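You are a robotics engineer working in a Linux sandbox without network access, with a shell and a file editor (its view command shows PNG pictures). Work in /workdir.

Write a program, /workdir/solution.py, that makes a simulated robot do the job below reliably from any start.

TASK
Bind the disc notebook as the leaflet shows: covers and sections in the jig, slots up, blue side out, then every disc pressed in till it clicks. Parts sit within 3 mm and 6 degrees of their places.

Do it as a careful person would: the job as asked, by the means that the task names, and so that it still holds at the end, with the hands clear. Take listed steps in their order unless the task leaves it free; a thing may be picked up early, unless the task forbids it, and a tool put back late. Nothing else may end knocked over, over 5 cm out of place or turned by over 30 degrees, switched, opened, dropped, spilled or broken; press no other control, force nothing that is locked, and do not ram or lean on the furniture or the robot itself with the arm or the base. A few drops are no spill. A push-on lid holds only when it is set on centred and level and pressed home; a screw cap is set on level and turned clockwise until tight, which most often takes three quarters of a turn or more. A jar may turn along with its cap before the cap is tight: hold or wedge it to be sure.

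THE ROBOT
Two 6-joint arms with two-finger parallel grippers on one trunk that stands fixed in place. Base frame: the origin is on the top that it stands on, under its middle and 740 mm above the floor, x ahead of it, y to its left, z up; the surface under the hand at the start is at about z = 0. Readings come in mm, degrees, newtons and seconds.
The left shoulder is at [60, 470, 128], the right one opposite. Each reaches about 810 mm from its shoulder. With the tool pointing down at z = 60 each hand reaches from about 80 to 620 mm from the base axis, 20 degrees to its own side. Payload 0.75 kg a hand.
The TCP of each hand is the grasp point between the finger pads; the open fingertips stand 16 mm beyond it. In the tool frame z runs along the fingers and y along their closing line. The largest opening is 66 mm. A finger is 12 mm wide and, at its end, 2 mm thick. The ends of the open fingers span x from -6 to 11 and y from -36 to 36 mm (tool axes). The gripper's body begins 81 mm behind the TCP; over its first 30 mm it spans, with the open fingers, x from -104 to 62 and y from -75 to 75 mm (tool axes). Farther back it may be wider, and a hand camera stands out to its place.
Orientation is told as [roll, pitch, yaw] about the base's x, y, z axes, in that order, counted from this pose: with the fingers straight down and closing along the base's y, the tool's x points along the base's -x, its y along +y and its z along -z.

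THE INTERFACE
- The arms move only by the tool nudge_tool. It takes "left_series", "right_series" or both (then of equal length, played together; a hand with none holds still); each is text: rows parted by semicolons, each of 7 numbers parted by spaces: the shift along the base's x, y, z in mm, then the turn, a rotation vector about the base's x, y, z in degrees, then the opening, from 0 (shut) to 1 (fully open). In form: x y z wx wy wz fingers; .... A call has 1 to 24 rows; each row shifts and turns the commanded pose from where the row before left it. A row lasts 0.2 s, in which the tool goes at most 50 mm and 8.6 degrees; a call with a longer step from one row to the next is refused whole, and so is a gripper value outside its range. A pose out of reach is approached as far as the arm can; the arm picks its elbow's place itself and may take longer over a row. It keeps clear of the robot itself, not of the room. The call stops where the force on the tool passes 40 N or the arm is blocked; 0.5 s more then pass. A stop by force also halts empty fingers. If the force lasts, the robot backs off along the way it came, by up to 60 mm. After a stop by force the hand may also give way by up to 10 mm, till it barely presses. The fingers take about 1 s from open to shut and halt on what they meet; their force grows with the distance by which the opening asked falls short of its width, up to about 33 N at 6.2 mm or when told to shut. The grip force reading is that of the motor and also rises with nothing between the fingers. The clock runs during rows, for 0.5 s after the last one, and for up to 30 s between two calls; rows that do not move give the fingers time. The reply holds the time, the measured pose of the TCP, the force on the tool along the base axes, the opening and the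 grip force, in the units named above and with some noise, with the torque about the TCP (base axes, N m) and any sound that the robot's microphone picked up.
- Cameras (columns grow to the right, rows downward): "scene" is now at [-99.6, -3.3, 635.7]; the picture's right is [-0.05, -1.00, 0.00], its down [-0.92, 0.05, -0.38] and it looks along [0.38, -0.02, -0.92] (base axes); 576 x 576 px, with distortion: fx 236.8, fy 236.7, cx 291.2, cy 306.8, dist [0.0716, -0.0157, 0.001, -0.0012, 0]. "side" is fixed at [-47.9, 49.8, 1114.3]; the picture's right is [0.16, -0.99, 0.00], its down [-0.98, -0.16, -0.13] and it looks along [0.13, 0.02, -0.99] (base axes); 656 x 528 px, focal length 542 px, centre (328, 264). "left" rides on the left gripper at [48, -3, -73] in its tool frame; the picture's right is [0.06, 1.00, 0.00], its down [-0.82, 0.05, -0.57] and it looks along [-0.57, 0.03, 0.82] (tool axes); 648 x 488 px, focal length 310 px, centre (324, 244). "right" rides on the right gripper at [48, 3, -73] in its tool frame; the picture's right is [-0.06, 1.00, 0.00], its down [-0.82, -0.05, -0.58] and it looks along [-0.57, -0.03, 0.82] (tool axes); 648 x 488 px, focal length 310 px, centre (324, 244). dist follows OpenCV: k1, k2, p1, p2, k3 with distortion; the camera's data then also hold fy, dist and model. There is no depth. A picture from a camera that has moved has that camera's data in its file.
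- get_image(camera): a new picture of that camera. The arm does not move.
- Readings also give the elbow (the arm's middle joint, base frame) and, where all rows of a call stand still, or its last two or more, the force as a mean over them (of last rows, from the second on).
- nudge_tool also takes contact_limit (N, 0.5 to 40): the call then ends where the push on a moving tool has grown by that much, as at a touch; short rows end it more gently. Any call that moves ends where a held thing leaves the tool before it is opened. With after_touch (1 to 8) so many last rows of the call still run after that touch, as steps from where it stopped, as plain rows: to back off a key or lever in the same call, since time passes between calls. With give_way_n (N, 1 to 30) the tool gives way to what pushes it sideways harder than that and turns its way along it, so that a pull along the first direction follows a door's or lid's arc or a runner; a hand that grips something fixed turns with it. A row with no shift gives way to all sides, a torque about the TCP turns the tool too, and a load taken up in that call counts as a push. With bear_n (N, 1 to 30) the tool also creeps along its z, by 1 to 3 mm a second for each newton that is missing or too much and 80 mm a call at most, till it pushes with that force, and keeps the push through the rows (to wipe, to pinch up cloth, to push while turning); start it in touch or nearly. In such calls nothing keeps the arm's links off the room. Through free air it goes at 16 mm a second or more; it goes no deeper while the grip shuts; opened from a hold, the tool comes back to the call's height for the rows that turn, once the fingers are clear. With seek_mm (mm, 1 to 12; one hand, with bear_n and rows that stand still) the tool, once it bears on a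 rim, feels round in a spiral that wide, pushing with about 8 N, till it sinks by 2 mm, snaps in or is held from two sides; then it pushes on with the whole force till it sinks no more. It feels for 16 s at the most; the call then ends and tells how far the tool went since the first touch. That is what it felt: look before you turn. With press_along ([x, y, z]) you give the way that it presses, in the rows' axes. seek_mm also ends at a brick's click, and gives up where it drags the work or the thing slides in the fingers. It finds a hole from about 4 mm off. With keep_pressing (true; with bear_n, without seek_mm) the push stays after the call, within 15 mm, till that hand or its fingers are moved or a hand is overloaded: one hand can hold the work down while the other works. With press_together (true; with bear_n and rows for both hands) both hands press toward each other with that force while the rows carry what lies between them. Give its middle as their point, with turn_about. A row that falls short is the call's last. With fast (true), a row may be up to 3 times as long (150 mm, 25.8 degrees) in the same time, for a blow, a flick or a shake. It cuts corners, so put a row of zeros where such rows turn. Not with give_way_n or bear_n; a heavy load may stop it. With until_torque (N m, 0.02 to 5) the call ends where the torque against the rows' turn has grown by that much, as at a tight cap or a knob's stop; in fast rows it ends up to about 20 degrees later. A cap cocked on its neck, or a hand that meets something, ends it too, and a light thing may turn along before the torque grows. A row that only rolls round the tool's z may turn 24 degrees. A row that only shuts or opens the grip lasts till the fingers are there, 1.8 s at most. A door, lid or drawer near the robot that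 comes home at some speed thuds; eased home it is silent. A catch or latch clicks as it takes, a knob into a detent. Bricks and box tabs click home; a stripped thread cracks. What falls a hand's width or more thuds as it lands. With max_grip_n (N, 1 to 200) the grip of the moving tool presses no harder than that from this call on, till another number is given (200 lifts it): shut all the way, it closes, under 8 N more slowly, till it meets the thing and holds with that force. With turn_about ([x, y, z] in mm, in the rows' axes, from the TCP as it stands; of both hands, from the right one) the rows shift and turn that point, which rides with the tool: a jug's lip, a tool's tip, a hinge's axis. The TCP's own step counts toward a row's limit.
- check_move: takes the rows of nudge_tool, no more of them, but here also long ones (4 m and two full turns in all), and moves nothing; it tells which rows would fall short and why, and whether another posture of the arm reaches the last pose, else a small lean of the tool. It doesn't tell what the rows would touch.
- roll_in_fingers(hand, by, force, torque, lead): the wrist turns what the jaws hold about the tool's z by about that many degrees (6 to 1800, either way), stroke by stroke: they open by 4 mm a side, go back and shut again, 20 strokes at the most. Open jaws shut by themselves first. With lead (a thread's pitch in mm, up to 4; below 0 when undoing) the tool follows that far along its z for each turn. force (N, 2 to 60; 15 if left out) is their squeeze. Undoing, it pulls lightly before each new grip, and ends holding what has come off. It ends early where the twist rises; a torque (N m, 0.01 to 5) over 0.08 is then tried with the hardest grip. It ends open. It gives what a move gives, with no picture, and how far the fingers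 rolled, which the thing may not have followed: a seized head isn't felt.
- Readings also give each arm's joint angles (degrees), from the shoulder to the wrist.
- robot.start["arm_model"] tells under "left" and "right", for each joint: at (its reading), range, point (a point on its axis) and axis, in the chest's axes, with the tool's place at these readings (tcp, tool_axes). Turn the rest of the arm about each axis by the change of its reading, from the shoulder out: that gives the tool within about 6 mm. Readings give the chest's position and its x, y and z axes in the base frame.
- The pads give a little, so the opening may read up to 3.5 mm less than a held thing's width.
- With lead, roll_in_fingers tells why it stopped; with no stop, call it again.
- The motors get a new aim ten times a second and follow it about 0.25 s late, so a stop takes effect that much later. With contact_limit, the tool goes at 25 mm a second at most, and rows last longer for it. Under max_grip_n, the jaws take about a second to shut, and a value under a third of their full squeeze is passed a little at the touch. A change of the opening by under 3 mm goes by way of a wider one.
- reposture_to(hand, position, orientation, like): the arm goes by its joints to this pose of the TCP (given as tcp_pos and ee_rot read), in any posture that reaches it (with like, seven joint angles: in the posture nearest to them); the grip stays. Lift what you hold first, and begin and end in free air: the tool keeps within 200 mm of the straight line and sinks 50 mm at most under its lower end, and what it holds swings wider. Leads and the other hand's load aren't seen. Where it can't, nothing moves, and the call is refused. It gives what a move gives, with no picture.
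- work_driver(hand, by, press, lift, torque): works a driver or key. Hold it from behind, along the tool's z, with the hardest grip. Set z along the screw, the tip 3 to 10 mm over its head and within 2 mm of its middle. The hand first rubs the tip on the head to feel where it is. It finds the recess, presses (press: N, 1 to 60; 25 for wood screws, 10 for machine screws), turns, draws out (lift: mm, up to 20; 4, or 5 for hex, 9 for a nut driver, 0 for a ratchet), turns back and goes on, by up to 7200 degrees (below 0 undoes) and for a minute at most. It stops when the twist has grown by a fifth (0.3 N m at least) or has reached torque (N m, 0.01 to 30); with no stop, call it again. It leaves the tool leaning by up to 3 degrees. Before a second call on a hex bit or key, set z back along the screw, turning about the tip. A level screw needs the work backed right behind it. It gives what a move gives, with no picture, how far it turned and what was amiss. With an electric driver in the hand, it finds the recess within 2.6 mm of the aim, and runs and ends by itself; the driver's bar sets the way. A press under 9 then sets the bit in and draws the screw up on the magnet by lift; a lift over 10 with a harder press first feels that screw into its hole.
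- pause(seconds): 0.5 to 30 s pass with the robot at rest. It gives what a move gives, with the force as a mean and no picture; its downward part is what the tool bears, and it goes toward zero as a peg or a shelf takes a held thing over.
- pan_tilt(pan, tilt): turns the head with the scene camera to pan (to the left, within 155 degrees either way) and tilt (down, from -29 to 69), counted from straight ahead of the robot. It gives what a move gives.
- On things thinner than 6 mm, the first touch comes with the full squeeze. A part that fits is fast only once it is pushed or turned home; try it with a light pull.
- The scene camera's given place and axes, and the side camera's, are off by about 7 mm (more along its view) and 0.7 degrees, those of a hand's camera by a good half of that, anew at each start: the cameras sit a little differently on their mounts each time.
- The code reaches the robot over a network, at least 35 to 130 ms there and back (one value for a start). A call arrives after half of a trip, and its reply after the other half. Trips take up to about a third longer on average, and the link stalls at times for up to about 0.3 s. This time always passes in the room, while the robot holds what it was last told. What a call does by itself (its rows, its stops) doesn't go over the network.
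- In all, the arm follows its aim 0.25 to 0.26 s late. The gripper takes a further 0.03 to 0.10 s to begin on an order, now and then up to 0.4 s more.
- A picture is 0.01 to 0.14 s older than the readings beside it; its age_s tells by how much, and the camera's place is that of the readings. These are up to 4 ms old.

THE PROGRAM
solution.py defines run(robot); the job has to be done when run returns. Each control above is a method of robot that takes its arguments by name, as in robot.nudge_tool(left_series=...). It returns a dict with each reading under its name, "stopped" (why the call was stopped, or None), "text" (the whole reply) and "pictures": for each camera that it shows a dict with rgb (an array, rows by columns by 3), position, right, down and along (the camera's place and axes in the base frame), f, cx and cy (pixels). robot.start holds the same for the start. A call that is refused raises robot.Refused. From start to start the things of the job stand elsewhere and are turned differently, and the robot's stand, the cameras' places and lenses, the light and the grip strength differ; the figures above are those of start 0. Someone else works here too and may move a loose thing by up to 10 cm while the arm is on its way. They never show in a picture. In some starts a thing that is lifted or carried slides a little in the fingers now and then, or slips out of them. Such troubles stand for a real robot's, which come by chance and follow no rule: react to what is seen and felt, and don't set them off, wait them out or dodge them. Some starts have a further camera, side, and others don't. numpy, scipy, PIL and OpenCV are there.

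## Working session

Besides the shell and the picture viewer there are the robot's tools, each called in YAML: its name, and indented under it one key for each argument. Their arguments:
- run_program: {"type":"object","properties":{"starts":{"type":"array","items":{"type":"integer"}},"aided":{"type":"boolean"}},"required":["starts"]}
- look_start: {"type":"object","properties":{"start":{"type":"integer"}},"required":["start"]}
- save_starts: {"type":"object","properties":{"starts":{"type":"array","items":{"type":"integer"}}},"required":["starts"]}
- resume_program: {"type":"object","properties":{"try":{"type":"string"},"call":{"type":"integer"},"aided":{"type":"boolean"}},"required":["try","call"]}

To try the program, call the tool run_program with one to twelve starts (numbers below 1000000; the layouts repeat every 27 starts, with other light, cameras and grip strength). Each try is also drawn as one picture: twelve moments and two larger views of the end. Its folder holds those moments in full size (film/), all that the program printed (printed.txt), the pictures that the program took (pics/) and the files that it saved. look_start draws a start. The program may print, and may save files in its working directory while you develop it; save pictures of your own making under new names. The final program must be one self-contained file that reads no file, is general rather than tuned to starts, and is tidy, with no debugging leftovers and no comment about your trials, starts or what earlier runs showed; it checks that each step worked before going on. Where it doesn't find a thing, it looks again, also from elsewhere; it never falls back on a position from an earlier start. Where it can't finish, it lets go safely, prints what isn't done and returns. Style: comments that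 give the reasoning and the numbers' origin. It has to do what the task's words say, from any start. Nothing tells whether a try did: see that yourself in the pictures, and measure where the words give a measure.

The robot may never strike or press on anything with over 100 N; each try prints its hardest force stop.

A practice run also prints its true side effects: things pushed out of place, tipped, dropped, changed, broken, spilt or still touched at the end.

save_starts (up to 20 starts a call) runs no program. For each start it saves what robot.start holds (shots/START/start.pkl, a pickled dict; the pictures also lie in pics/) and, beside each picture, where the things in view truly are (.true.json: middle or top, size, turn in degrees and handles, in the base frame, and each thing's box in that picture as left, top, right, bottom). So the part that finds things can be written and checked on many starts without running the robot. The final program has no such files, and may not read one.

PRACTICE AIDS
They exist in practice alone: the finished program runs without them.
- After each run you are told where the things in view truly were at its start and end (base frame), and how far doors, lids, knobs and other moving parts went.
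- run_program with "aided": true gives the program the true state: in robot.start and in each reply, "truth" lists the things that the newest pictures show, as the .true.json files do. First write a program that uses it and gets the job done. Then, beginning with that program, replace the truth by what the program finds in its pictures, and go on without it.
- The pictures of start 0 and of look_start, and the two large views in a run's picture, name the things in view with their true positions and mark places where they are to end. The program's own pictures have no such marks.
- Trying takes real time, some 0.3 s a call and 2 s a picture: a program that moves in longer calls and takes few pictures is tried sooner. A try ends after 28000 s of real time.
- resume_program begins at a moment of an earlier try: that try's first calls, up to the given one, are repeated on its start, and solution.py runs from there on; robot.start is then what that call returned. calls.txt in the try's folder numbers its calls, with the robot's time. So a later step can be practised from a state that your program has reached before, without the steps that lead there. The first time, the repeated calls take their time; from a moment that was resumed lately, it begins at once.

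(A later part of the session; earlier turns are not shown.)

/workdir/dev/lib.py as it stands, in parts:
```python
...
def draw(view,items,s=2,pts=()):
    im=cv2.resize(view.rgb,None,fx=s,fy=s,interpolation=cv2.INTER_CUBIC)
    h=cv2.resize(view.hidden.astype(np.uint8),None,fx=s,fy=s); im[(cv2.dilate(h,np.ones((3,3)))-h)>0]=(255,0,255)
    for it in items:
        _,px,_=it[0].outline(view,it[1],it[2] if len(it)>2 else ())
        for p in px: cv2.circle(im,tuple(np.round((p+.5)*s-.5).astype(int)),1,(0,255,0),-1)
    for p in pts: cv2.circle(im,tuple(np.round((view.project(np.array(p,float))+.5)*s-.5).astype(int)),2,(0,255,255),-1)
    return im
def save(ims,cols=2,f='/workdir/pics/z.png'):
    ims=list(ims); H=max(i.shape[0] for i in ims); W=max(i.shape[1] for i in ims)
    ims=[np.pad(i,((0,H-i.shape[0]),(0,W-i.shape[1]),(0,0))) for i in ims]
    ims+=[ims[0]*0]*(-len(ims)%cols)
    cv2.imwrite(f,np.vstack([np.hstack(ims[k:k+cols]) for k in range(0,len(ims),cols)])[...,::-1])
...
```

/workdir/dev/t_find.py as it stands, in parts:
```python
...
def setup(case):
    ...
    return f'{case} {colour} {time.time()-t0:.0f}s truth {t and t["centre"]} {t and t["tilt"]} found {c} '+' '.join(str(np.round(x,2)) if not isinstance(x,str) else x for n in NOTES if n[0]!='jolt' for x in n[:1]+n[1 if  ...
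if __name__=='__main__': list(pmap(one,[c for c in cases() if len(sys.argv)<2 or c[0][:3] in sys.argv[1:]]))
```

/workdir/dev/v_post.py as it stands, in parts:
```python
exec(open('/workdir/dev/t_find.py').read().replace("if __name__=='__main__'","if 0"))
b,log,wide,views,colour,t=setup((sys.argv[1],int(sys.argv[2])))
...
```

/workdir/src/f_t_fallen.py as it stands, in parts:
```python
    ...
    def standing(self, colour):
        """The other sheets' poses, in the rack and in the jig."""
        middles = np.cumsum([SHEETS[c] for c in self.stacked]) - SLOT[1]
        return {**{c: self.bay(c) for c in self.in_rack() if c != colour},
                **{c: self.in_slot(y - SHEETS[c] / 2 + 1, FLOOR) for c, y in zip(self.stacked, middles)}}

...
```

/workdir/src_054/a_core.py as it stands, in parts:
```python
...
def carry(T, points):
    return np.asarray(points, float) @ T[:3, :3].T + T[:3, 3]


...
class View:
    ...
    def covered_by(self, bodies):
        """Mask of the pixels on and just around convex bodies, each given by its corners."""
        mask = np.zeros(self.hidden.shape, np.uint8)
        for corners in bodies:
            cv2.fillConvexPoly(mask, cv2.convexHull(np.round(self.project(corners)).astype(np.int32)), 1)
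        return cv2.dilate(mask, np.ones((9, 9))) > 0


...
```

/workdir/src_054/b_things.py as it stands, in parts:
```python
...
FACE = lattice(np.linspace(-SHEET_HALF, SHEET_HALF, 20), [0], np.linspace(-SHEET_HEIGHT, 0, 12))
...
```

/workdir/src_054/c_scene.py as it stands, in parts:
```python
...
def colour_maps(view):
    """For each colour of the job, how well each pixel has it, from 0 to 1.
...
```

run_program:
  starts: [113,114,115,116,117,118,119,120,121,122,123,124]
  aided: true

```text
start 113: the program ran to its end; ended at 320 s after 176 calls; force stops 0; side effects: none; picture: runs/056_start113/film.png
truly, at the start (base frame, mm): black back cover middle [99.0, 255.0, 62.0], turned -77.0 degrees; yellow leaf section middle [144.0, 265.0, 62.0], turned -77.0 degrees; white leaf section middle [232.0, 285.0, 62.0], turned -77.0 degrees; pink leaf section middle [56.0, 246.0, 62.0], turned -77.0 degrees; blue front cover middle [190.0, 275.0, 62.0], turned -77.0 degrees; binding disc middle [-25.0, -210.0, 32.0], turned -58.0 degrees; binding disc middle [-4.0, -244.0, 32.0], turned -58.0 degrees; binding disc middle [17.0, -278.0, 32.0], turned -58.0 degrees; binding disc middle [38.0, -312.0, 32.0], turned -58.0 degrees; binding disc middle [45.0, -190.0, 32.0], turned -58.0 degrees; binding disc middle [66.0, -224.0, 32.0], turned -58.0 degrees; binding disc middle [87.0, -258.0, 32.0], turned -58.0 degrees; disc notebook leaflet middle [407.0, 18.0, 133.0], turned -91.0 degrees; sheet rack middle [144.0, 265.0, 21.0], turned -77.0 degrees; left clip middle [490.0, -403.0, 64.0], turned to -0.0 degrees (shut 0.0, open 100.0); disc stand middle [35.0, -243.0, 11.0], turned -58.0 degrees
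truly, at the end (base frame, mm): black back cover middle [165.0, 0.0, 62.0], turned -90.0 degrees; yellow leaf section middle [161.0, 0.0, 62.0], turned -90.0 degrees; white leaf section middle [232.0, 287.0, 62.0], turned -77.0 degrees; pink leaf section middle [56.0, 246.0, 62.0], turned -77.0 degrees; blue front cover middle [190.0, 275.0, 62.0], turned -77.0 degrees; binding disc middle [-25.0, -210.0, 32.0], turned -58.0 degrees; binding disc middle [-4.0, -244.0, 32.0], turned -58.0 degrees; binding disc middle [17.0, -278.0, 32.0], turned -58.0 degrees; binding disc middle [38.0, -312.0, 32.0], turned -58.0 degrees; binding disc middle [45.0, -190.0, 32.0], turned -58.0 degrees; binding disc middle [66.0, -224.0, 32.0], turned -58.0 degrees; binding disc middle [87.0, -258.0, 32.0], turned -58.0 degrees; left clip middle [490.0, -403.0, 64.0], turned to -0.0 degrees (shut 0.0, open 100.0); box lid middle [510.0, -500.0, 78.0], turned -78.0 degrees; sheet rack middle [144.0, 265.0, 21.0], turned -77.0 degrees; clip box middle [510.0, -500.0, 38.0], turned -78.0 degrees
truly, parts that move: left clip turns from 0 (shut) to 100 (open) degrees: -0 at the start, -0 to -0 on the way, -0 at the end
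[147] STOP stopped in row 8 (left hand): the held thing left the tool; the commanded pose is now the measured one
The white sheet slipped out of the hand.
FAILED the white sheet has fallen where the hand cannot take it

start 114: the program ran to its end; ended at 241 s after 138 calls; force stops 0; side effects: none; picture: runs/056_start114/film.png
truly, at the start (base frame, mm): black back cover middle [107.0, 220.0, 62.0], turned -91.0 degrees; yellow leaf section middle [154.0, 219.0, 62.0], turned -91.0 degrees; white leaf section middle [244.0, 218.0, 62.0], turned -91.0 degrees; pink leaf section middle [64.0, 221.0, 62.0], turned -91.0 degrees; blue front cover middle [200.0, 219.0, 62.0], turned -91.0 degrees; binding disc middle [187.0, -246.0, 32.0], turned -97.0 degrees; binding disc middle [181.0, -286.0, 32.0], turned -97.0 degrees; binding disc middle [176.0, -326.0, 32.0], turned -97.0 degrees; binding disc middle [171.0, -365.0, 32.0], turned -97.0 degrees; binding disc middle [253.0, -275.0, 32.0], turned -97.0 degrees; binding disc middle [248.0, -315.0, 32.0], turned -97.0 degrees; binding disc middle [243.0, -354.0, 32.0], turned -97.0 degrees; disc notebook leaflet middle [441.0, 47.0, 133.0], turned -95.0 degrees; disc stand middle [212.0, -310.0, 11.0], turned -97.0 degrees; sheet rack middle [154.0, 219.0, 21.0], turned -91.0 degrees; left clip middle [539.0, -453.0, 64.0], turned to -0.0 degrees (shut 0.0, open 100.0)
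truly, at the end (base frame, mm): black back cover middle [217.0, -50.0, 62.0], turned -90.0 degrees; yellow leaf section middle [154.0, 219.0, 62.0], turned -91.0 degrees; white leaf section middle [244.0, 218.0, 62.0], turned -91.0 degrees; pink leaf section middle [64.0, 221.0, 62.0], turned -91.0 degrees; blue front cover middle [200.0, 219.0, 62.0], turned -91.0 degrees; binding disc middle [187.0, -246.0, 32.0], turned -97.0 degrees; binding disc middle [181.0, -286.0, 32.0], turned -97.0 degrees; binding disc middle [176.0, -326.0, 32.0], turned -97.0 degrees; binding disc middle [171.0, -365.0, 32.0], turned -97.0 degrees; binding disc middle [253.0, -275.0, 32.0], turned -97.0 degrees; binding disc middle [248.0, -315.0, 32.0], turned -97.0 degrees; binding disc middle [243.0, -354.0, 32.0], turned -97.0 degrees; disc stand middle [212.0, -310.0, 11.0], turned -97.0 degrees; left clip middle [539.0, -453.0, 64.0], turned to -0.0 degrees (shut 0.0, open 100.0); sheet rack middle [154.0, 219.0, 21.0], turned -91.0 degrees; box lid middle [560.0, -550.0, 78.0], turned -78.0 degrees
truly, parts that move: left clip turns from 0 (shut) to 100 (open) degrees: -0 at the start, -0 to -0 on the way, -0 at the end
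dropped black row 13 call 73
The black sheet slipped out of the hand.
seated

start 115: the program ran to its end; ended at 532 s after 284 calls; force stops 0; side effects: none; picture: runs/056_start115/film.png
truly, at the start (base frame, mm): black back cover middle [165.0, 210.0, 62.0], turned -92.0 degrees; yellow leaf section middle [211.0, 208.0, 62.0], turned -92.0 degrees; white leaf section middle [301.0, 205.0, 62.0], turned -92.0 degrees; pink leaf section middle [121.0, 211.0, 62.0], turned -92.0 degrees; blue front cover middle [258.0, 207.0, 62.0], turned -92.0 degrees; binding disc middle [24.0, -130.0, 32.0], turned -96.0 degrees; binding disc middle [20.0, -170.0, 32.0], turned -96.0 degrees; binding disc middle [16.0, -210.0, 32.0], turned -96.0 degrees; binding disc middle [12.0, -249.0, 32.0], turned -96.0 degrees; binding disc middle [92.0, -157.0, 32.0], turned -96.0 degrees; binding disc middle [87.0, -197.0, 32.0], turned -96.0 degrees; binding disc middle [83.0, -237.0, 32.0], turned -96.0 degrees; disc notebook leaflet middle [414.0, -153.0, 133.0], turned -99.0 degrees; sheet rack middle [211.0, 208.0, 21.0], turned -92.0 degrees; disc stand middle [52.0, -193.0, 11.0], turned -96.0 degrees
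truly, at the end (base frame, mm): black back cover middle [216.0, -50.0, 62.0], turned -90.0 degrees; yellow leaf section middle [211.0, -50.0, 62.0], turned -90.0 degrees; white leaf section middle [205.0, -50.0, 62.0], turned -90.0 degrees; pink leaf section middle [199.0, -50.0, 62.0], turned -90.0 degrees; blue front cover middle [256.0, 207.0, 62.0], turned -92.0 degrees; binding disc middle [24.0, -130.0, 32.0], turned -96.0 degrees; binding disc middle [20.0, -170.0, 32.0], turned -96.0 degrees; binding disc middle [16.0, -210.0, 32.0], turned -96.0 degrees; binding disc middle [12.0, -249.0, 32.0], turned -96.0 degrees; binding disc middle [92.0, -157.0, 32.0], turned -96.0 degrees; binding disc middle [87.0, -197.0, 32.0], turned -96.0 degrees; binding disc middle [83.0, -237.0, 32.0], turned -96.0 degrees; left clip middle [539.0, -453.0, 64.0], turned to -0.0 degrees (shut 0.0, open 100.0); sheet rack middle [211.0, 208.0, 21.0], turned -92.0 degrees; box lid middle [560.0, -550.0, 78.0], turned -78.0 degrees; disc notebook leaflet middle [414.0, -153.0, 133.0], turned -99.0 degrees
truly, parts that move: left clip turns from 0 (shut) to 100 (open) degrees: -0 at the start, -0 to -0 on the way, -0 at the end
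dropped pink row 14 call 188
The pink sheet slipped out of the hand.
seated

start 116: the program ran to its end; ended at 394 s after 211 calls; force stops 0; side effects: none; picture: runs/056_start116/film.png
truly, at the start (base frame, mm): black back cover middle [95.0, 271.0, 62.0], turned -88.0 degrees; yellow leaf section middle [141.0, 273.0, 62.0], turned -88.0 degrees; white leaf section middle [231.0, 276.0, 62.0], turned -88.0 degrees; pink leaf section middle [51.0, 269.0, 62.0], turned -88.0 degrees; blue front cover middle [187.0, 275.0, 62.0], turned -88.0 degrees; binding disc middle [22.0, -194.0, 32.0], turned -118.0 degrees; binding disc middle [3.0, -229.0, 32.0], turned -118.0 degrees; binding disc middle [-16.0, -264.0, 32.0], turned -118.0 degrees; binding disc middle [-35.0, -299.0, 32.0], turned -118.0 degrees; binding disc middle [74.0, -244.0, 32.0], turned -118.0 degrees; binding disc middle [55.0, -280.0, 32.0], turned -118.0 degrees; binding disc middle [36.0, -315.0, 32.0], turned -118.0 degrees; box lid middle [510.0, -500.0, 78.0], turned -78.0 degrees; left clip middle [489.0, -403.0, 64.0], turned to -0.0 degrees (shut 0.0, open 100.0); disc notebook leaflet middle [411.0, 89.0, 133.0], turned -98.0 degrees; clip box middle [510.0, -500.0, 38.0], turned -78.0 degrees
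truly, at the end (base frame, mm): black back cover middle [165.0, 0.0, 62.0], turned -90.0 degrees; yellow leaf section middle [161.0, 0.0, 62.0], turned 90.0 degrees; white leaf section middle [231.0, 276.0, 62.0], turned -88.0 degrees; pink leaf section middle [49.0, 269.0, 62.0], turned -88.0 degrees; blue front cover middle [186.0, 274.0, 62.0], turned -88.0 degrees; binding disc middle [22.0, -194.0, 32.0], turned -118.0 degrees; binding disc middle [3.0, -229.0, 32.0], turned -118.0 degrees; binding disc middle [-16.0, -264.0, 32.0], turned -118.0 degrees; binding disc middle [-35.0, -299.0, 32.0], turned -118.0 degrees; binding disc middle [74.0, -244.0, 32.0], turned -118.0 degrees; binding disc middle [55.0, -280.0, 32.0], turned -118.0 degrees; binding disc middle [36.0, -315.0, 32.0], turned -118.0 degrees; left clip middle [489.0, -403.0, 64.0], turned to -0.0 degrees (shut 0.0, open 100.0); box lid middle [510.0, -500.0, 78.0], turned -78.0 degrees; sheet rack middle [141.0, 273.0, 21.0], turned -88.0 degrees; pen pot middle [510.0, 520.0, 49.0], turned -90.0 degrees
truly, parts that move: left clip turns from 0 (shut) to 100 (open) degrees: -0 at the start, -0 to -0 on the way, -0 at the end; right clip turns from 0 (shut) to 100 (open) degrees: -0 at the start, -0 to -0 on the way, -0 at the end
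dropped yellow row 10 call 99
The yellow sheet slipped out of the hand.
seated

start 117: the program ran to its end; ended at 333 s after 204 calls; force stops 0; side effects: none; picture: runs/056_start117/film.png
truly, at the start (base frame, mm): black back cover middle [62.0, 260.0, 62.0], turned -95.0 degrees; yellow leaf section middle [108.0, 256.0, 62.0], turned -95.0 degrees; white leaf section middle [198.0, 249.0, 62.0], turned -95.0 degrees; pink leaf section middle [18.0, 264.0, 62.0], turned -95.0 degrees; blue front cover middle [154.0, 252.0, 62.0], turned -95.0 degrees; binding disc middle [158.0, -226.0, 32.0], turned -124.0 degrees; binding disc middle [135.0, -260.0, 32.0], turned -124.0 degrees; binding disc middle [113.0, -293.0, 32.0], turned -124.0 degrees; binding disc middle [91.0, -326.0, 32.0], turned -124.0 degrees; binding disc middle [205.0, -282.0, 32.0], turned -124.0 degrees; binding disc middle [183.0, -315.0, 32.0], turned -124.0 degrees; binding disc middle [160.0, -348.0, 32.0], turned -124.0 degrees; disc notebook leaflet middle [390.0, 74.0, 133.0], turned -79.0 degrees; disc stand middle [152.0, -295.0, 11.0], turned -124.0 degrees; sheet rack middle [108.0, 256.0, 21.0], turned -95.0 degrees; left clip middle [539.0, -403.0, 64.0], turned to -0.0 degrees (shut 0.0, open 100.0)
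truly, at the end (base frame, mm): black back cover middle [217.0, 0.0, 62.0], turned -90.0 degrees; yellow leaf section middle [151.0, 259.0, 92.0], turned -94.0 degrees; white leaf section middle [198.0, 249.0, 62.0], turned -95.0 degrees; pink leaf section middle [18.0, 264.0, 62.0], turned -95.0 degrees; blue front cover middle [155.0, 252.0, 62.0], turned -95.0 degrees; binding disc middle [158.0, -226.0, 32.0], turned -124.0 degrees; binding disc middle [135.0, -260.0, 32.0], turned -124.0 degrees; binding disc middle [113.0, -293.0, 32.0], turned -124.0 degrees; binding disc middle [91.0, -326.0, 32.0], turned -124.0 degrees; binding disc middle [205.0, -282.0, 32.0], turned -124.0 degrees; binding disc middle [183.0, -315.0, 32.0], turned -124.0 degrees; binding disc middle [160.0, -348.0, 32.0], turned -124.0 degrees; disc stand middle [152.0, -295.0, 11.0], turned -124.0 degrees; left clip middle [539.0, -403.0, 64.0], turned to -0.0 degrees (shut 0.0, open 100.0); sheet rack middle [108.0, 256.0, 21.0], turned -95.0 degrees; box lid middle [560.0, -500.0, 78.0], turned -78.0 degrees
truly, parts that move: left clip turns from 0 (shut) to 100 (open) degrees: -0 at the start, -0 to -0 on the way, -0 at the end
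dropped yellow row 15 call 99
The yellow sheet slipped out of the hand.
FAILED the yellow sheet was not found

start 118: the program ran to its end; ended at 381 s after 204 calls; force stops 0; side effects: none; picture: runs/056_start118/film.png
truly, at the start (base frame, mm): black back cover middle [122.0, 258.0, 62.0], turned -89.0 degrees; yellow leaf section middle [168.0, 258.0, 62.0], turned -89.0 degrees; white leaf section middle [258.0, 259.0, 62.0], turned -89.0 degrees; pink leaf section middle [78.0, 257.0, 62.0], turned -89.0 degrees; blue front cover middle [214.0, 259.0, 62.0], turned -89.0 degrees; binding disc middle [178.0, -183.0, 32.0], turned -108.0 degrees; binding disc middle [166.0, -221.0, 32.0], turned -108.0 degrees; binding disc middle [153.0, -259.0, 32.0], turned -108.0 degrees; binding disc middle [141.0, -297.0, 32.0], turned -108.0 degrees; binding disc middle [238.0, -224.0, 32.0], turned -108.0 degrees; binding disc middle [226.0, -262.0, 32.0], turned -108.0 degrees; binding disc middle [214.0, -300.0, 32.0], turned -108.0 degrees; disc notebook leaflet middle [476.0, 7.0, 133.0], turned -77.0 degrees; disc stand middle [192.0, -251.0, 11.0], turned -108.0 degrees; sheet rack middle [168.0, 258.0, 21.0], turned -89.0 degrees; left clip middle [540.0, -403.0, 64.0], turned to -0.0 degrees (shut 0.0, open 100.0)
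truly, at the end (base frame, mm): black back cover middle [216.0, 0.0, 62.0], turned -90.0 degrees; yellow leaf section middle [212.0, 0.0, 62.0], turned 90.0 degrees; white leaf section middle [258.0, 259.0, 62.0], turned -89.0 degrees; pink leaf section middle [79.0, 257.0, 62.0], turned -89.0 degrees; blue front cover middle [213.0, 259.0, 62.0], turned -89.0 degrees; binding disc middle [178.0, -183.0, 32.0], turned -108.0 degrees; binding disc middle [166.0, -221.0, 32.0], turned -108.0 degrees; binding disc middle [153.0, -259.0, 32.0], turned -108.0 degrees; binding disc middle [141.0, -297.0, 32.0], turned -108.0 degrees; binding disc middle [238.0, -224.0, 32.0], turned -108.0 degrees; binding disc middle [226.0, -262.0, 32.0], turned -108.0 degrees; binding disc middle [214.0, -300.0, 32.0], turned -108.0 degrees; disc stand middle [192.0, -251.0, 11.0], turned -108.0 degrees; sheet rack middle [168.0, 258.0, 21.0], turned -89.0 degrees; left clip middle [540.0, -403.0, 64.0], turned to -0.0 degrees (shut 0.0, open 100.0); box lid middle [560.0, -500.0, 78.0], turned -78.0 degrees
truly, parts that move: left clip turns from 0 (shut) to 100 (open) degrees: -0 at the start, -0 to -0 on the way, -0 at the end
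dropped yellow row 10 call 100
The yellow sheet slipped out of the hand.
seated

start 119: the program ran to its end; ended at 303 s after 176 calls; force stops 0; side effects: none; picture: runs/056_start119/film.png
truly, at the start (base frame, mm): black back cover middle [44.0, 215.0, 62.0], turned -72.0 degrees; yellow leaf section middle [88.0, 229.0, 62.0], turned -72.0 degrees; white leaf section middle [173.0, 258.0, 62.0], turned -72.0 degrees; pink leaf section middle [2.0, 201.0, 62.0], turned -72.0 degrees; blue front cover middle [132.0, 244.0, 62.0], turned -72.0 degrees; binding disc middle [82.0, -238.0, 32.0], turned -66.0 degrees; binding disc middle [98.0, -275.0, 32.0], turned -66.0 degrees; binding disc middle [114.0, -311.0, 32.0], turned -66.0 degrees; binding disc middle [130.0, -348.0, 32.0], turned -66.0 degrees; binding disc middle [154.0, -228.0, 32.0], turned -66.0 degrees; binding disc middle [170.0, -265.0, 32.0], turned -66.0 degrees; binding disc middle [186.0, -302.0, 32.0], turned -66.0 degrees; disc notebook leaflet middle [391.0, -36.0, 133.0], turned -82.0 degrees; left clip middle [490.0, -403.0, 64.0], turned to -0.0 degrees (shut 0.0, open 100.0); disc stand middle [137.0, -280.0, 11.0], turned -66.0 degrees; sheet rack middle [88.0, 229.0, 21.0], turned -72.0 degrees
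truly, at the end (base frame, mm): black back cover middle [167.0, 0.0, 62.0], turned -90.0 degrees; yellow leaf section middle [159.0, 0.0, 62.0], turned -90.0 degrees; white leaf section middle [173.0, 258.0, 62.0], turned -72.0 degrees; pink leaf section middle [2.0, 201.0, 62.0], turned -72.0 degrees; blue front cover middle [132.0, 244.0, 62.0], turned -72.0 degrees; binding disc middle [82.0, -238.0, 32.0], turned -66.0 degrees; binding disc middle [98.0, -275.0, 32.0], turned -66.0 degrees; binding disc middle [114.0, -311.0, 32.0], turned -66.0 degrees; binding disc middle [130.0, -348.0, 32.0], turned -66.0 degrees; binding disc middle [154.0, -228.0, 32.0], turned -66.0 degrees; binding disc middle [170.0, -265.0, 32.0], turned -66.0 degrees; binding disc middle [186.0, -302.0, 32.0], turned -66.0 degrees; left clip middle [490.0, -403.0, 64.0], turned to -0.0 degrees (shut 0.0, open 100.0); box lid middle [510.0, -500.0, 78.0], turned -78.0 degrees; disc stand middle [137.0, -280.0, 11.0], turned -66.0 degrees; pen pot middle [510.0, 520.0, 49.0], turned -90.0 degrees
truly, parts that move: left clip turns from 0 (shut) to 100 (open) degrees: -0 at the start, -0 to -0 on the way, -0 at the end
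dropped yellow row 9 call 101
The yellow sheet slipped out of the hand.
seated

start 120: the program ran to its end; ended at 326 s after 183 calls; force stops 0; side effects: none; picture: runs/056_start120/film.png
truly, at the start (base frame, mm): black back cover middle [149.0, -234.0, 62.0], turned 97.0 degrees; yellow leaf section middle [103.0, -239.0, 62.0], turned 97.0 degrees; white leaf section middle [13.0, -250.0, 62.0], turned 97.0 degrees; pink leaf section middle [192.0, -229.0, 62.0], turned 97.0 degrees; blue front cover middle [57.0, -245.0, 62.0], turned 97.0 degrees; binding disc middle [161.0, 242.0, 32.0], turned 89.0 degrees; binding disc middle [161.0, 282.0, 32.0], turned 89.0 degrees; binding disc middle [162.0, 322.0, 32.0], turned 89.0 degrees; binding disc middle [162.0, 362.0, 32.0], turned 89.0 degrees; binding disc middle [91.0, 263.0, 32.0], turned 89.0 degrees; binding disc middle [91.0, 303.0, 32.0], turned 89.0 degrees; binding disc middle [92.0, 343.0, 32.0], turned 89.0 degrees; disc stand middle [127.0, 302.0, 11.0], turned 89.0 degrees; sheet rack middle [103.0, -239.0, 21.0], turned 97.0 degrees
truly, at the end (base frame, mm): black back cover middle [85.0, 50.0, 62.0], turned 90.0 degrees; yellow leaf section middle [89.0, 50.0, 62.0], turned 90.0 degrees; white leaf section middle [13.0, -250.0, 62.0], turned 97.0 degrees; pink leaf section middle [192.0, -229.0, 62.0], turned 97.0 degrees; blue front cover middle [57.0, -245.0, 62.0], turned 97.0 degrees; binding disc middle [161.0, 242.0, 32.0], turned 89.0 degrees; binding disc middle [161.0, 282.0, 32.0], turned 89.0 degrees; binding disc middle [162.0, 322.0, 32.0], turned 89.0 degrees; binding disc middle [162.0, 362.0, 32.0], turned 89.0 degrees; binding disc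 middle [91.0, 263.0, 32.0], turned 89.0 degrees; binding disc middle [91.0, 303.0, 32.0], turned 89.0 degrees; binding disc middle [92.0, 343.0, 32.0], turned 89.0 degrees; disc stand middle [127.0, 302.0, 11.0], turned 89.0 degrees; sheet rack middle [103.0, -239.0, 21.0], turned 97.0 degrees
truly, parts that move: left clip turns from 0 (shut) to 100 (open) degrees: -0 at the start, -0 to -0 on the way, -0 at the end
dropped yellow row 11 call 101
The yellow sheet slipped out of the hand.
seated

start 121: the program ran to its end; ended at 236 s after 138 calls; force stops 0; side effects: none; picture: runs/056_start121/film.png
truly, at the start (base frame, mm): black back cover middle [94.0, 230.0, 62.0], turned -79.0 degrees; yellow leaf section middle [139.0, 238.0, 62.0], turned -79.0 degrees; white leaf section middle [228.0, 255.0, 62.0], turned -79.0 degrees; pink leaf section middle [51.0, 222.0, 62.0], turned -79.0 degrees; blue front cover middle [185.0, 247.0, 62.0], turned -79.0 degrees; binding disc middle [37.0, -128.0, 32.0], turned -97.0 degrees; binding disc middle [32.0, -168.0, 32.0], turned -97.0 degrees; binding disc middle [27.0, -207.0, 32.0], turned -97.0 degrees; binding disc middle [22.0, -247.0, 32.0], turned -97.0 degrees; binding disc middle [104.0, -156.0, 32.0], turned -97.0 degrees; binding disc middle [99.0, -196.0, 32.0], turned -97.0 degrees; binding disc middle [94.0, -236.0, 32.0], turned -97.0 degrees; disc notebook leaflet middle [449.0, 36.0, 133.0], turned -71.0 degrees; sheet rack middle [139.0, 238.0, 21.0], turned -79.0 degrees; pen pot middle [560.0, 470.0, 49.0], turned -90.0 degrees; disc stand middle [63.0, -191.0, 11.0], turned -97.0 degrees
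truly, at the end (base frame, mm): black back cover middle [217.0, -50.0, 62.0], turned -90.0 degrees; yellow leaf section middle [139.0, 238.0, 62.0], turned -79.0 degrees; white leaf section middle [228.0, 255.0, 62.0], turned -79.0 degrees; pink leaf section middle [51.0, 222.0, 62.0], turned -79.0 degrees; blue front cover middle [185.0, 247.0, 62.0], turned -79.0 degrees; binding disc middle [37.0, -128.0, 32.0], turned -97.0 degrees; binding disc middle [32.0, -168.0, 32.0], turned -97.0 degrees; binding disc middle [27.0, -207.0, 32.0], turned -97.0 degrees; binding disc middle [22.0, -247.0, 32.0], turned -97.0 degrees; binding disc middle [104.0, -156.0, 32.0], turned -97.0 degrees; binding disc middle [99.0, -196.0, 32.0], turned -97.0 degrees; binding disc middle [94.0, -236.0, 32.0], turned -97.0 degrees; left clip middle [539.0, -453.0, 64.0], turned to -0.0 degrees (shut 0.0, open 100.0); sheet rack middle [139.0, 238.0, 21.0], turned -79.0 degrees; box lid middle [560.0, -550.0, 78.0], turned -78.0 degrees; pen pot middle [560.0, 470.0, 49.0], turned -90.0 degrees
truly, parts that move: left clip turns from 0 (shut) to 100 (open) degrees: -0 at the start, -0 to -0 on the way, -0 at the end
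dropped black row 13 call 72
The black sheet slipped out of the hand.
seated

start 122: the program ran to its end; ended at 233 s after 133 calls; force stops 0; side effects: none; picture: runs/056_start122/film.png
truly, at the start (base frame, mm): black back cover middle [120.0, 242.0, 62.0], turned -106.0 degrees; yellow leaf section middle [165.0, 229.0, 62.0], turned -106.0 degrees; white leaf section middle [251.0, 204.0, 62.0], turned -106.0 degrees; pink leaf section middle [78.0, 254.0, 62.0], turned -106.0 degrees; blue front cover middle [209.0, 216.0, 62.0], turned -106.0 degrees; binding disc middle [106.0, -242.0, 32.0], turned -106.0 degrees; binding disc middle [95.0, -281.0, 32.0], turned -106.0 degrees; binding disc middle [84.0, -319.0, 32.0], turned -106.0 degrees; binding disc middle [74.0, -358.0, 32.0], turned -106.0 degrees; binding disc middle [168.0, -280.0, 32.0], turned -106.0 degrees; binding disc middle [157.0, -319.0, 32.0], turned -106.0 degrees; binding disc middle [146.0, -357.0, 32.0], turned -106.0 degrees; disc notebook leaflet middle [466.0, -146.0, 133.0], turned -99.0 degrees; sheet rack middle [165.0, 229.0, 21.0], turned -106.0 degrees; disc stand middle [122.0, -309.0, 11.0], turned -106.0 degrees; left clip middle [539.0, -453.0, 64.0], turned to -0.0 degrees (shut 0.0, open 100.0)
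truly, at the end (base frame, mm): black back cover middle [217.0, -50.0, 62.0], turned -90.0 degrees; yellow leaf section middle [165.0, 229.0, 62.0], turned -106.0 degrees; white leaf section middle [251.0, 204.0, 62.0], turned -106.0 degrees; pink leaf section middle [78.0, 254.0, 62.0], turned -106.0 degrees; blue front cover middle [209.0, 216.0, 62.0], turned -106.0 degrees; binding disc middle [106.0, -242.0, 32.0], turned -106.0 degrees; binding disc middle [95.0, -281.0, 32.0], turned -106.0 degrees; binding disc middle [84.0, -319.0, 32.0], turned -106.0 degrees; binding disc middle [74.0, -358.0, 32.0], turned -106.0 degrees; binding disc middle [168.0, -280.0, 32.0], turned -106.0 degrees; binding disc middle [157.0, -319.0, 32.0], turned -106.0 degrees; binding disc middle [146.0, -357.0, 32.0], turned -106.0 degrees; disc stand middle [122.0, -309.0, 11.0], turned -106.0 degrees; left clip middle [539.0, -453.0, 64.0], turned to -0.0 degrees (shut 0.0, open 100.0); sheet rack middle [165.0, 229.0, 21.0], turned -106.0 degrees; box lid middle [560.0, -550.0, 78.0], turned -78.0 degrees
truly, parts that move: left clip turns from 0 (shut) to 100 (open) degrees: -0 at the start, -0 to -0 on the way, -0 at the end
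dropped black row 9 call 70
The black sheet slipped out of the hand.
seated

start 123: the program ran to its end; ended at 558 s after 296 calls; force stops 0; side effects: none; picture: runs/056_start123/film.png
truly, at the start (base frame, mm): black back cover middle [79.0, 219.0, 62.0], turned -82.0 degrees; yellow leaf section middle [125.0, 225.0, 62.0], turned -82.0 degrees; white leaf section middle [214.0, 238.0, 62.0], turned -82.0 degrees; pink leaf section middle [36.0, 213.0, 62.0], turned -82.0 degrees; blue front cover middle [171.0, 232.0, 62.0], turned -82.0 degrees; binding disc middle [135.0, -222.0, 32.0], turned -120.0 degrees; binding disc middle [115.0, -256.0, 32.0], turned -120.0 degrees; binding disc middle [95.0, -291.0, 32.0], turned -120.0 degrees; binding disc middle [75.0, -326.0, 32.0], turned -120.0 degrees; binding disc middle [186.0, -274.0, 32.0], turned -120.0 degrees; binding disc middle [166.0, -309.0, 32.0], turned -120.0 degrees; binding disc middle [146.0, -343.0, 32.0], turned -120.0 degrees; disc notebook leaflet middle [455.0, 18.0, 133.0], turned -76.0 degrees; disc stand middle [134.0, -291.0, 11.0], turned -120.0 degrees; left clip middle [540.0, -453.0, 64.0], turned to -0.0 degrees (shut 0.0, open 100.0); sheet rack middle [125.0, 225.0, 21.0], turned -82.0 degrees
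truly, at the end (base frame, mm): black back cover middle [216.0, -50.0, 62.0], turned -90.0 degrees; yellow leaf section middle [209.0, -50.0, 62.0], turned -90.0 degrees; white leaf section middle [203.0, -50.0, 62.0], turned -90.0 degrees; pink leaf section middle [197.0, -50.0, 62.0], turned -90.0 degrees; blue front cover middle [171.0, 237.0, 62.0], turned -82.0 degrees; binding disc middle [135.0, -222.0, 32.0], turned -120.0 degrees; binding disc middle [115.0, -256.0, 32.0], turned -120.0 degrees; binding disc middle [95.0, -291.0, 32.0], turned -120.0 degrees; binding disc middle [75.0, -326.0, 32.0], turned -120.0 degrees; binding disc middle [186.0, -274.0, 32.0], turned -120.0 degrees; binding disc middle [166.0, -309.0, 32.0], turned -120.0 degrees; binding disc middle [146.0, -343.0, 32.0], turned -120.0 degrees; disc stand middle [134.0, -291.0, 11.0], turned -120.0 degrees; left clip middle [540.0, -453.0, 64.0], turned to -0.0 degrees (shut 0.0, open 100.0); sheet rack middle [125.0, 227.0, 21.0], turned -82.0 degrees; box lid middle [560.0, -550.0, 78.0], turned -78.0 degrees
truly, parts that move: left clip turns from 0 (shut) to 100 (open) degrees: -0 at the start, -0 to -0 on the way, -0 at the end
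dropped pink row 15 call 186
The pink sheet slipped out of the hand.
seated

start 124: the program ran to its end; ended at 313 s after 177 calls; force stops 0; side effects: none; picture: runs/056_start124/film.png
truly, at the start (base frame, mm): black back cover middle [159.0, 229.0, 62.0], turned -101.0 degrees; yellow leaf section middle [204.0, 221.0, 62.0], turned -101.0 degrees; white leaf section middle [293.0, 204.0, 62.0], turned -101.0 degrees; pink leaf section middle [116.0, 237.0, 62.0], turned -101.0 degrees; blue front cover middle [250.0, 212.0, 62.0], turned -101.0 degrees; binding disc middle [185.0, -232.0, 32.0], turned -115.0 degrees; binding disc middle [167.0, -268.0, 32.0], turned -115.0 degrees; binding disc middle [150.0, -304.0, 32.0], turned -115.0 degrees; binding disc middle [133.0, -340.0, 32.0], turned -115.0 degrees; binding disc middle [239.0, -280.0, 32.0], turned -115.0 degrees; binding disc middle [222.0, -316.0, 32.0], turned -115.0 degrees; binding disc middle [205.0, -352.0, 32.0], turned -115.0 degrees; disc notebook leaflet middle [451.0, -52.0, 133.0], turned -89.0 degrees; disc stand middle [189.0, -300.0, 11.0], turned -115.0 degrees; sheet rack middle [204.0, 221.0, 21.0], turned -101.0 degrees; left clip middle [539.0, -453.0, 64.0], turned to -0.0 degrees (shut 0.0, open 100.0)
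truly, at the end (base frame, mm): black back cover middle [213.0, -50.0, 62.0], turned -90.0 degrees; yellow leaf section middle [209.0, -50.0, 62.0], turned -90.0 degrees; white leaf section middle [293.0, 204.0, 62.0], turned -101.0 degrees; pink leaf section middle [116.0, 237.0, 62.0], turned -101.0 degrees; blue front cover middle [250.0, 212.0, 62.0], turned -101.0 degrees; binding disc middle [185.0, -232.0, 32.0], turned -115.0 degrees; binding disc middle [167.0, -268.0, 32.0], turned -115.0 degrees; binding disc middle [150.0, -304.0, 32.0], turned -115.0 degrees; binding disc middle [133.0, -340.0, 32.0], turned -115.0 degrees; binding disc middle [239.0, -280.0, 32.0], turned -115.0 degrees; binding disc middle [222.0, -316.0, 32.0], turned -115.0 degrees; binding disc middle [205.0, -352.0, 32.0], turned -115.0 degrees; disc stand middle [189.0, -300.0, 11.0], turned -115.0 degrees; sheet rack middle [204.0, 221.0, 21.0], turned -101.0 degrees; left clip middle [539.0, -453.0, 64.0], turned to -0.0 degrees (shut 0.0, open 100.0); box lid middle [560.0, -550.0, 78.0], turned -78.0 degrees
truly, parts that move: left clip turns from 0 (shut) to 100 (open) degrees: -0 at the start, -0 to -0 on the way, -0 at the end
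dropped yellow row 7 call 102
The yellow sheet slipped out of the hand.
seated
```

```bash
cd /workdir; for s in 113 114 115 116 117 118 119 120 121 122 123 124; do echo "== $s"; sed -n '/slipped/,$p' runs/056_start$s/notes.txt | grep -E "fallen|no sheet|plan|shown|lifted|TEXT [^h]|STOP|options 0" | cut -c1-170; sed -n '/slipped/,$p' runs/056_start$s/notes.txt | grep -m1 -A1 "fallen" | tail -1; done
```

```text
== 113
[174] fallen [332.50 132.13  51.80] [-0.38 -0.11 -0.92] 0.5 [0.07 0.06]
[174] options 0
[174]    truth white leaf section [232.0, 287.0, 62.0] -77.0 0 [12.0, 112.0]
== 114
[98] fallen [108.99 201.32  63.28] [ 0.04 -0.01  1.00] 0.64 [1.13 0.24]
[98]    truth black back cover [109.0, 198.0, 62.0] -91.0 2 [12.0, 112.0]
== 115
[213] fallen [143.07 212.77  61.96] [ 0.00 -0.00  1.00] 0.9 [ 1.57 -0.01]
[215] plan -1.75 [0.00 0.00 0.00] entry [143.11 210.04 103.96] [-0.00  0.00 -1.00] 19.0 46.35 [ 71.37 -10.86 126.20   2.00  64.40 -17.84]
[233] lifted 5.6
[238] shown [ 1.87  2.21 -8.06  0.22  1.90 -0.29] 1.0
[213]    truth pink leaf section [144.0, 212.0, 62.0] -91.0 0 [12.0, 112.0]
== 116
[125] fallen [ 93.67 272.22  59.70] [-0.93 -0.04  0.38] 0.77 [1.56 0.00]
[131] plan 3.19 [  1.00  -0.50 -15.00] entry [ 80.22 194.57  71.45] [-0.07  0.61 -0.79] 41.63 12.04 [  83.55   17.29  105.90    4.70   92.51 -107.87]
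[151] lifted 5.3
[156] shown [-18.16   2.74 -35.54  -0.24 -17.49   0.17] 0.99
[125]    truth yellow leaf section [99.0, 272.0, 61.0] -88.0 68 [39.0, 83.0]
== 117
[124] no sheet [0.35 0.40 0.33 0.38]
[142] no sheet [0.38 0.41 0.37 0.32 0.30 0.31 0.36]
== 118
[125] fallen [120.49 256.13  59.36] [-0.93 -0.00  0.38] 0.89 [ 1.81 -0.01]
[127] plan 2.37 [  1.00  -0.50 -15.00] entry [102.73 178.40  67.78] [ 0.06  0.84 -0.55] 32.7 10.18 [  86.39   32.92   91.42   -9.45  111.21 -110.22]
[147] lifted 5.2
[152] shown [-10.88   2.30 -15.47  -0.28 -10.74   0.05] 0.99
[125]    truth yellow leaf section [126.0, 259.0, 61.0] -89.0 68 [39.0, 83.0]
== 119
[126] fallen [ 84.70 229.17  62.78] [ 0.01 -0.00  1.00] 0.84 [1.66 0.13]
[126]    truth yellow leaf section [87.0, 230.0, 62.0] -72.0 0 [12.0, 112.0]
== 120
[128] fallen [ 104.67 -240.54   63.76] [0.01 0.00 1.00] 0.54 [1.60 0.13]
[128]    truth yellow leaf section [103.0, -242.0, 62.0] 97.0 0 [12.0, 112.0]
== 121
[96] fallen [ 97.46 227.54  63.33] [ 0.00 -0.00  1.00] 0.74 [1.39 0.09]
[96]    truth black back cover [95.0, 228.0, 62.0] -79.0 0 [12.0, 112.0]
== 122
[95] fallen [122.69 253.34  62.81] [-0.00  0.00  1.00] 0.57 [1.39 0.03]
[95]    truth black back cover [125.0, 254.0, 62.0] -106.0 0 [12.0, 112.0]
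== 123
[211] fallen [120.88 220.55  60.99] [0.93 0.12 0.35] 0.68 [-0.06  1.81]
[217] plan 2.54 [  1.00  -0.50 -15.00] entry [128.24 299.16  71.67] [ 0.10 -0.61 -0.79] 41.63 11.26 [ 43.79 -52.17 167.42  38.12  37.96  20.28]
[237] lifted 5.2
[241] shown [-18.84   0.84 -28.32  -0.27 -15.77   0.07] 0.98
[211]    truth pink leaf section [125.0, 220.0, 61.0] -82.0 70 [41.0, 81.0]
== 124
[127] fallen [199.71 220.01  61.76] [ 0.01 -0.00  1.00] 0.82 [1.61 0.34]
[127]    truth yellow leaf section [204.0, 220.0, 62.0] -101.0 0 [12.0, 112.0]
```

```bash
cd /workdir && cat > dev/v_find.py <<'E'
exec(open('/workdir/dev/t_find.py').read().replace("if __name__=='__main__'","if 0"))
b,log,wide,views,colour,t=setup((sys.argv[1],int(sys.argv[2])))
ims=[]
for v in views[:6]+[wide]:
    m=colour_maps(v); im={'blue':m['blue']+m['white'],'black':m['black']*m['dull']}.get(colour,m[colour])
    cov=v.hidden|v.covered_by([carry(T,FACE) for T in b.standing(colour).values()])
    g=np.dstack([np.clip(im*255,0,255).astype(np.uint8)]*3); g[cov]=(g[cov]*0.3+(0,0,120)).astype(np.uint8)
    ims+=[cv2.resize(x[:330],None,fx=.65,fy=.65,interpolation=cv2.INTER_AREA) for x in (draw(v,[],1,[t['centre']]),g)]
save(ims,4,sys.argv[3] if len(sys.argv)>3 else '/workdir/pics/z.png')
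E
python3 dev/v_find.py 056_start113 174 pics/z1.png; python3 dev/v_find.py 056_start117 124 pics/z2.png; sed -n '/slipped/,$p' runs/056_start117/notes.txt | cut -c1-150
```

```text
[99] slipped
[124] no sheet [0.35 0.40 0.33 0.38]
[142] no sheet [0.38 0.41 0.37 0.32 0.30 0.31 0.36]
[144] post [ 0.23 -3.64 -1.51 -0.17  0.12 -0.09] 0.67
[148] rack [107.98 258.19  -2.23] 85.32 0.47
[152] seek rack [183.53 268.39] 84.68 0.28
[154] seek rack [187.43 278.29] 85.28 0.27
[156] seek rack [176.93 260.29] 85.08 0.28
[158] seek rack [123.23 256.09] 85.88 0.28
[160] seek rack [188.03 287.89] 85.68 0.26
[162] seek rack [169.43 262.69] 86.68 0.28
[167] rack [107.81 257.89  -3.08] 85.09 0.59
[167] yellow [-9.74  1.53 -0.47  2.94  0.08  0.21] 0.48 0.0
[171] rack [107.81 257.89  -2.99] 85.15 0.53
[171] yellow [-13.01   4.73   0.56  -1.91  -0.01   0.05] 0.44 0.0
[175] rack [108.11 257.93  -3.10] 85.09 0.61
[175] yellow [-3.06  3.13  0.59 -1.78 -0.07  0.03] 0.37 0.0
[179] rack [108.37 258.24  -2.79] 85.27 0.44
[184] seek rack [183.71 266.93] 84.69 0.27
[186] seek rack [187.61 277.43] 85.09 0.28
[188] seek rack [177.11 266.93] 86.09 0.28
[190] seek rack [121.61 242.63] 84.09 0.27
[192] seek rack [187.61 282.23] 86.29 0.27
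[194] seek rack [170.21 259.73] 85.29 0.28
[199] rack [107.91 258.82  -3.01] 85.36 0.5
[199] yellow [-11.12   6.91  -0.02  -6.19   0.05   0.17] 0.44 0.0
```

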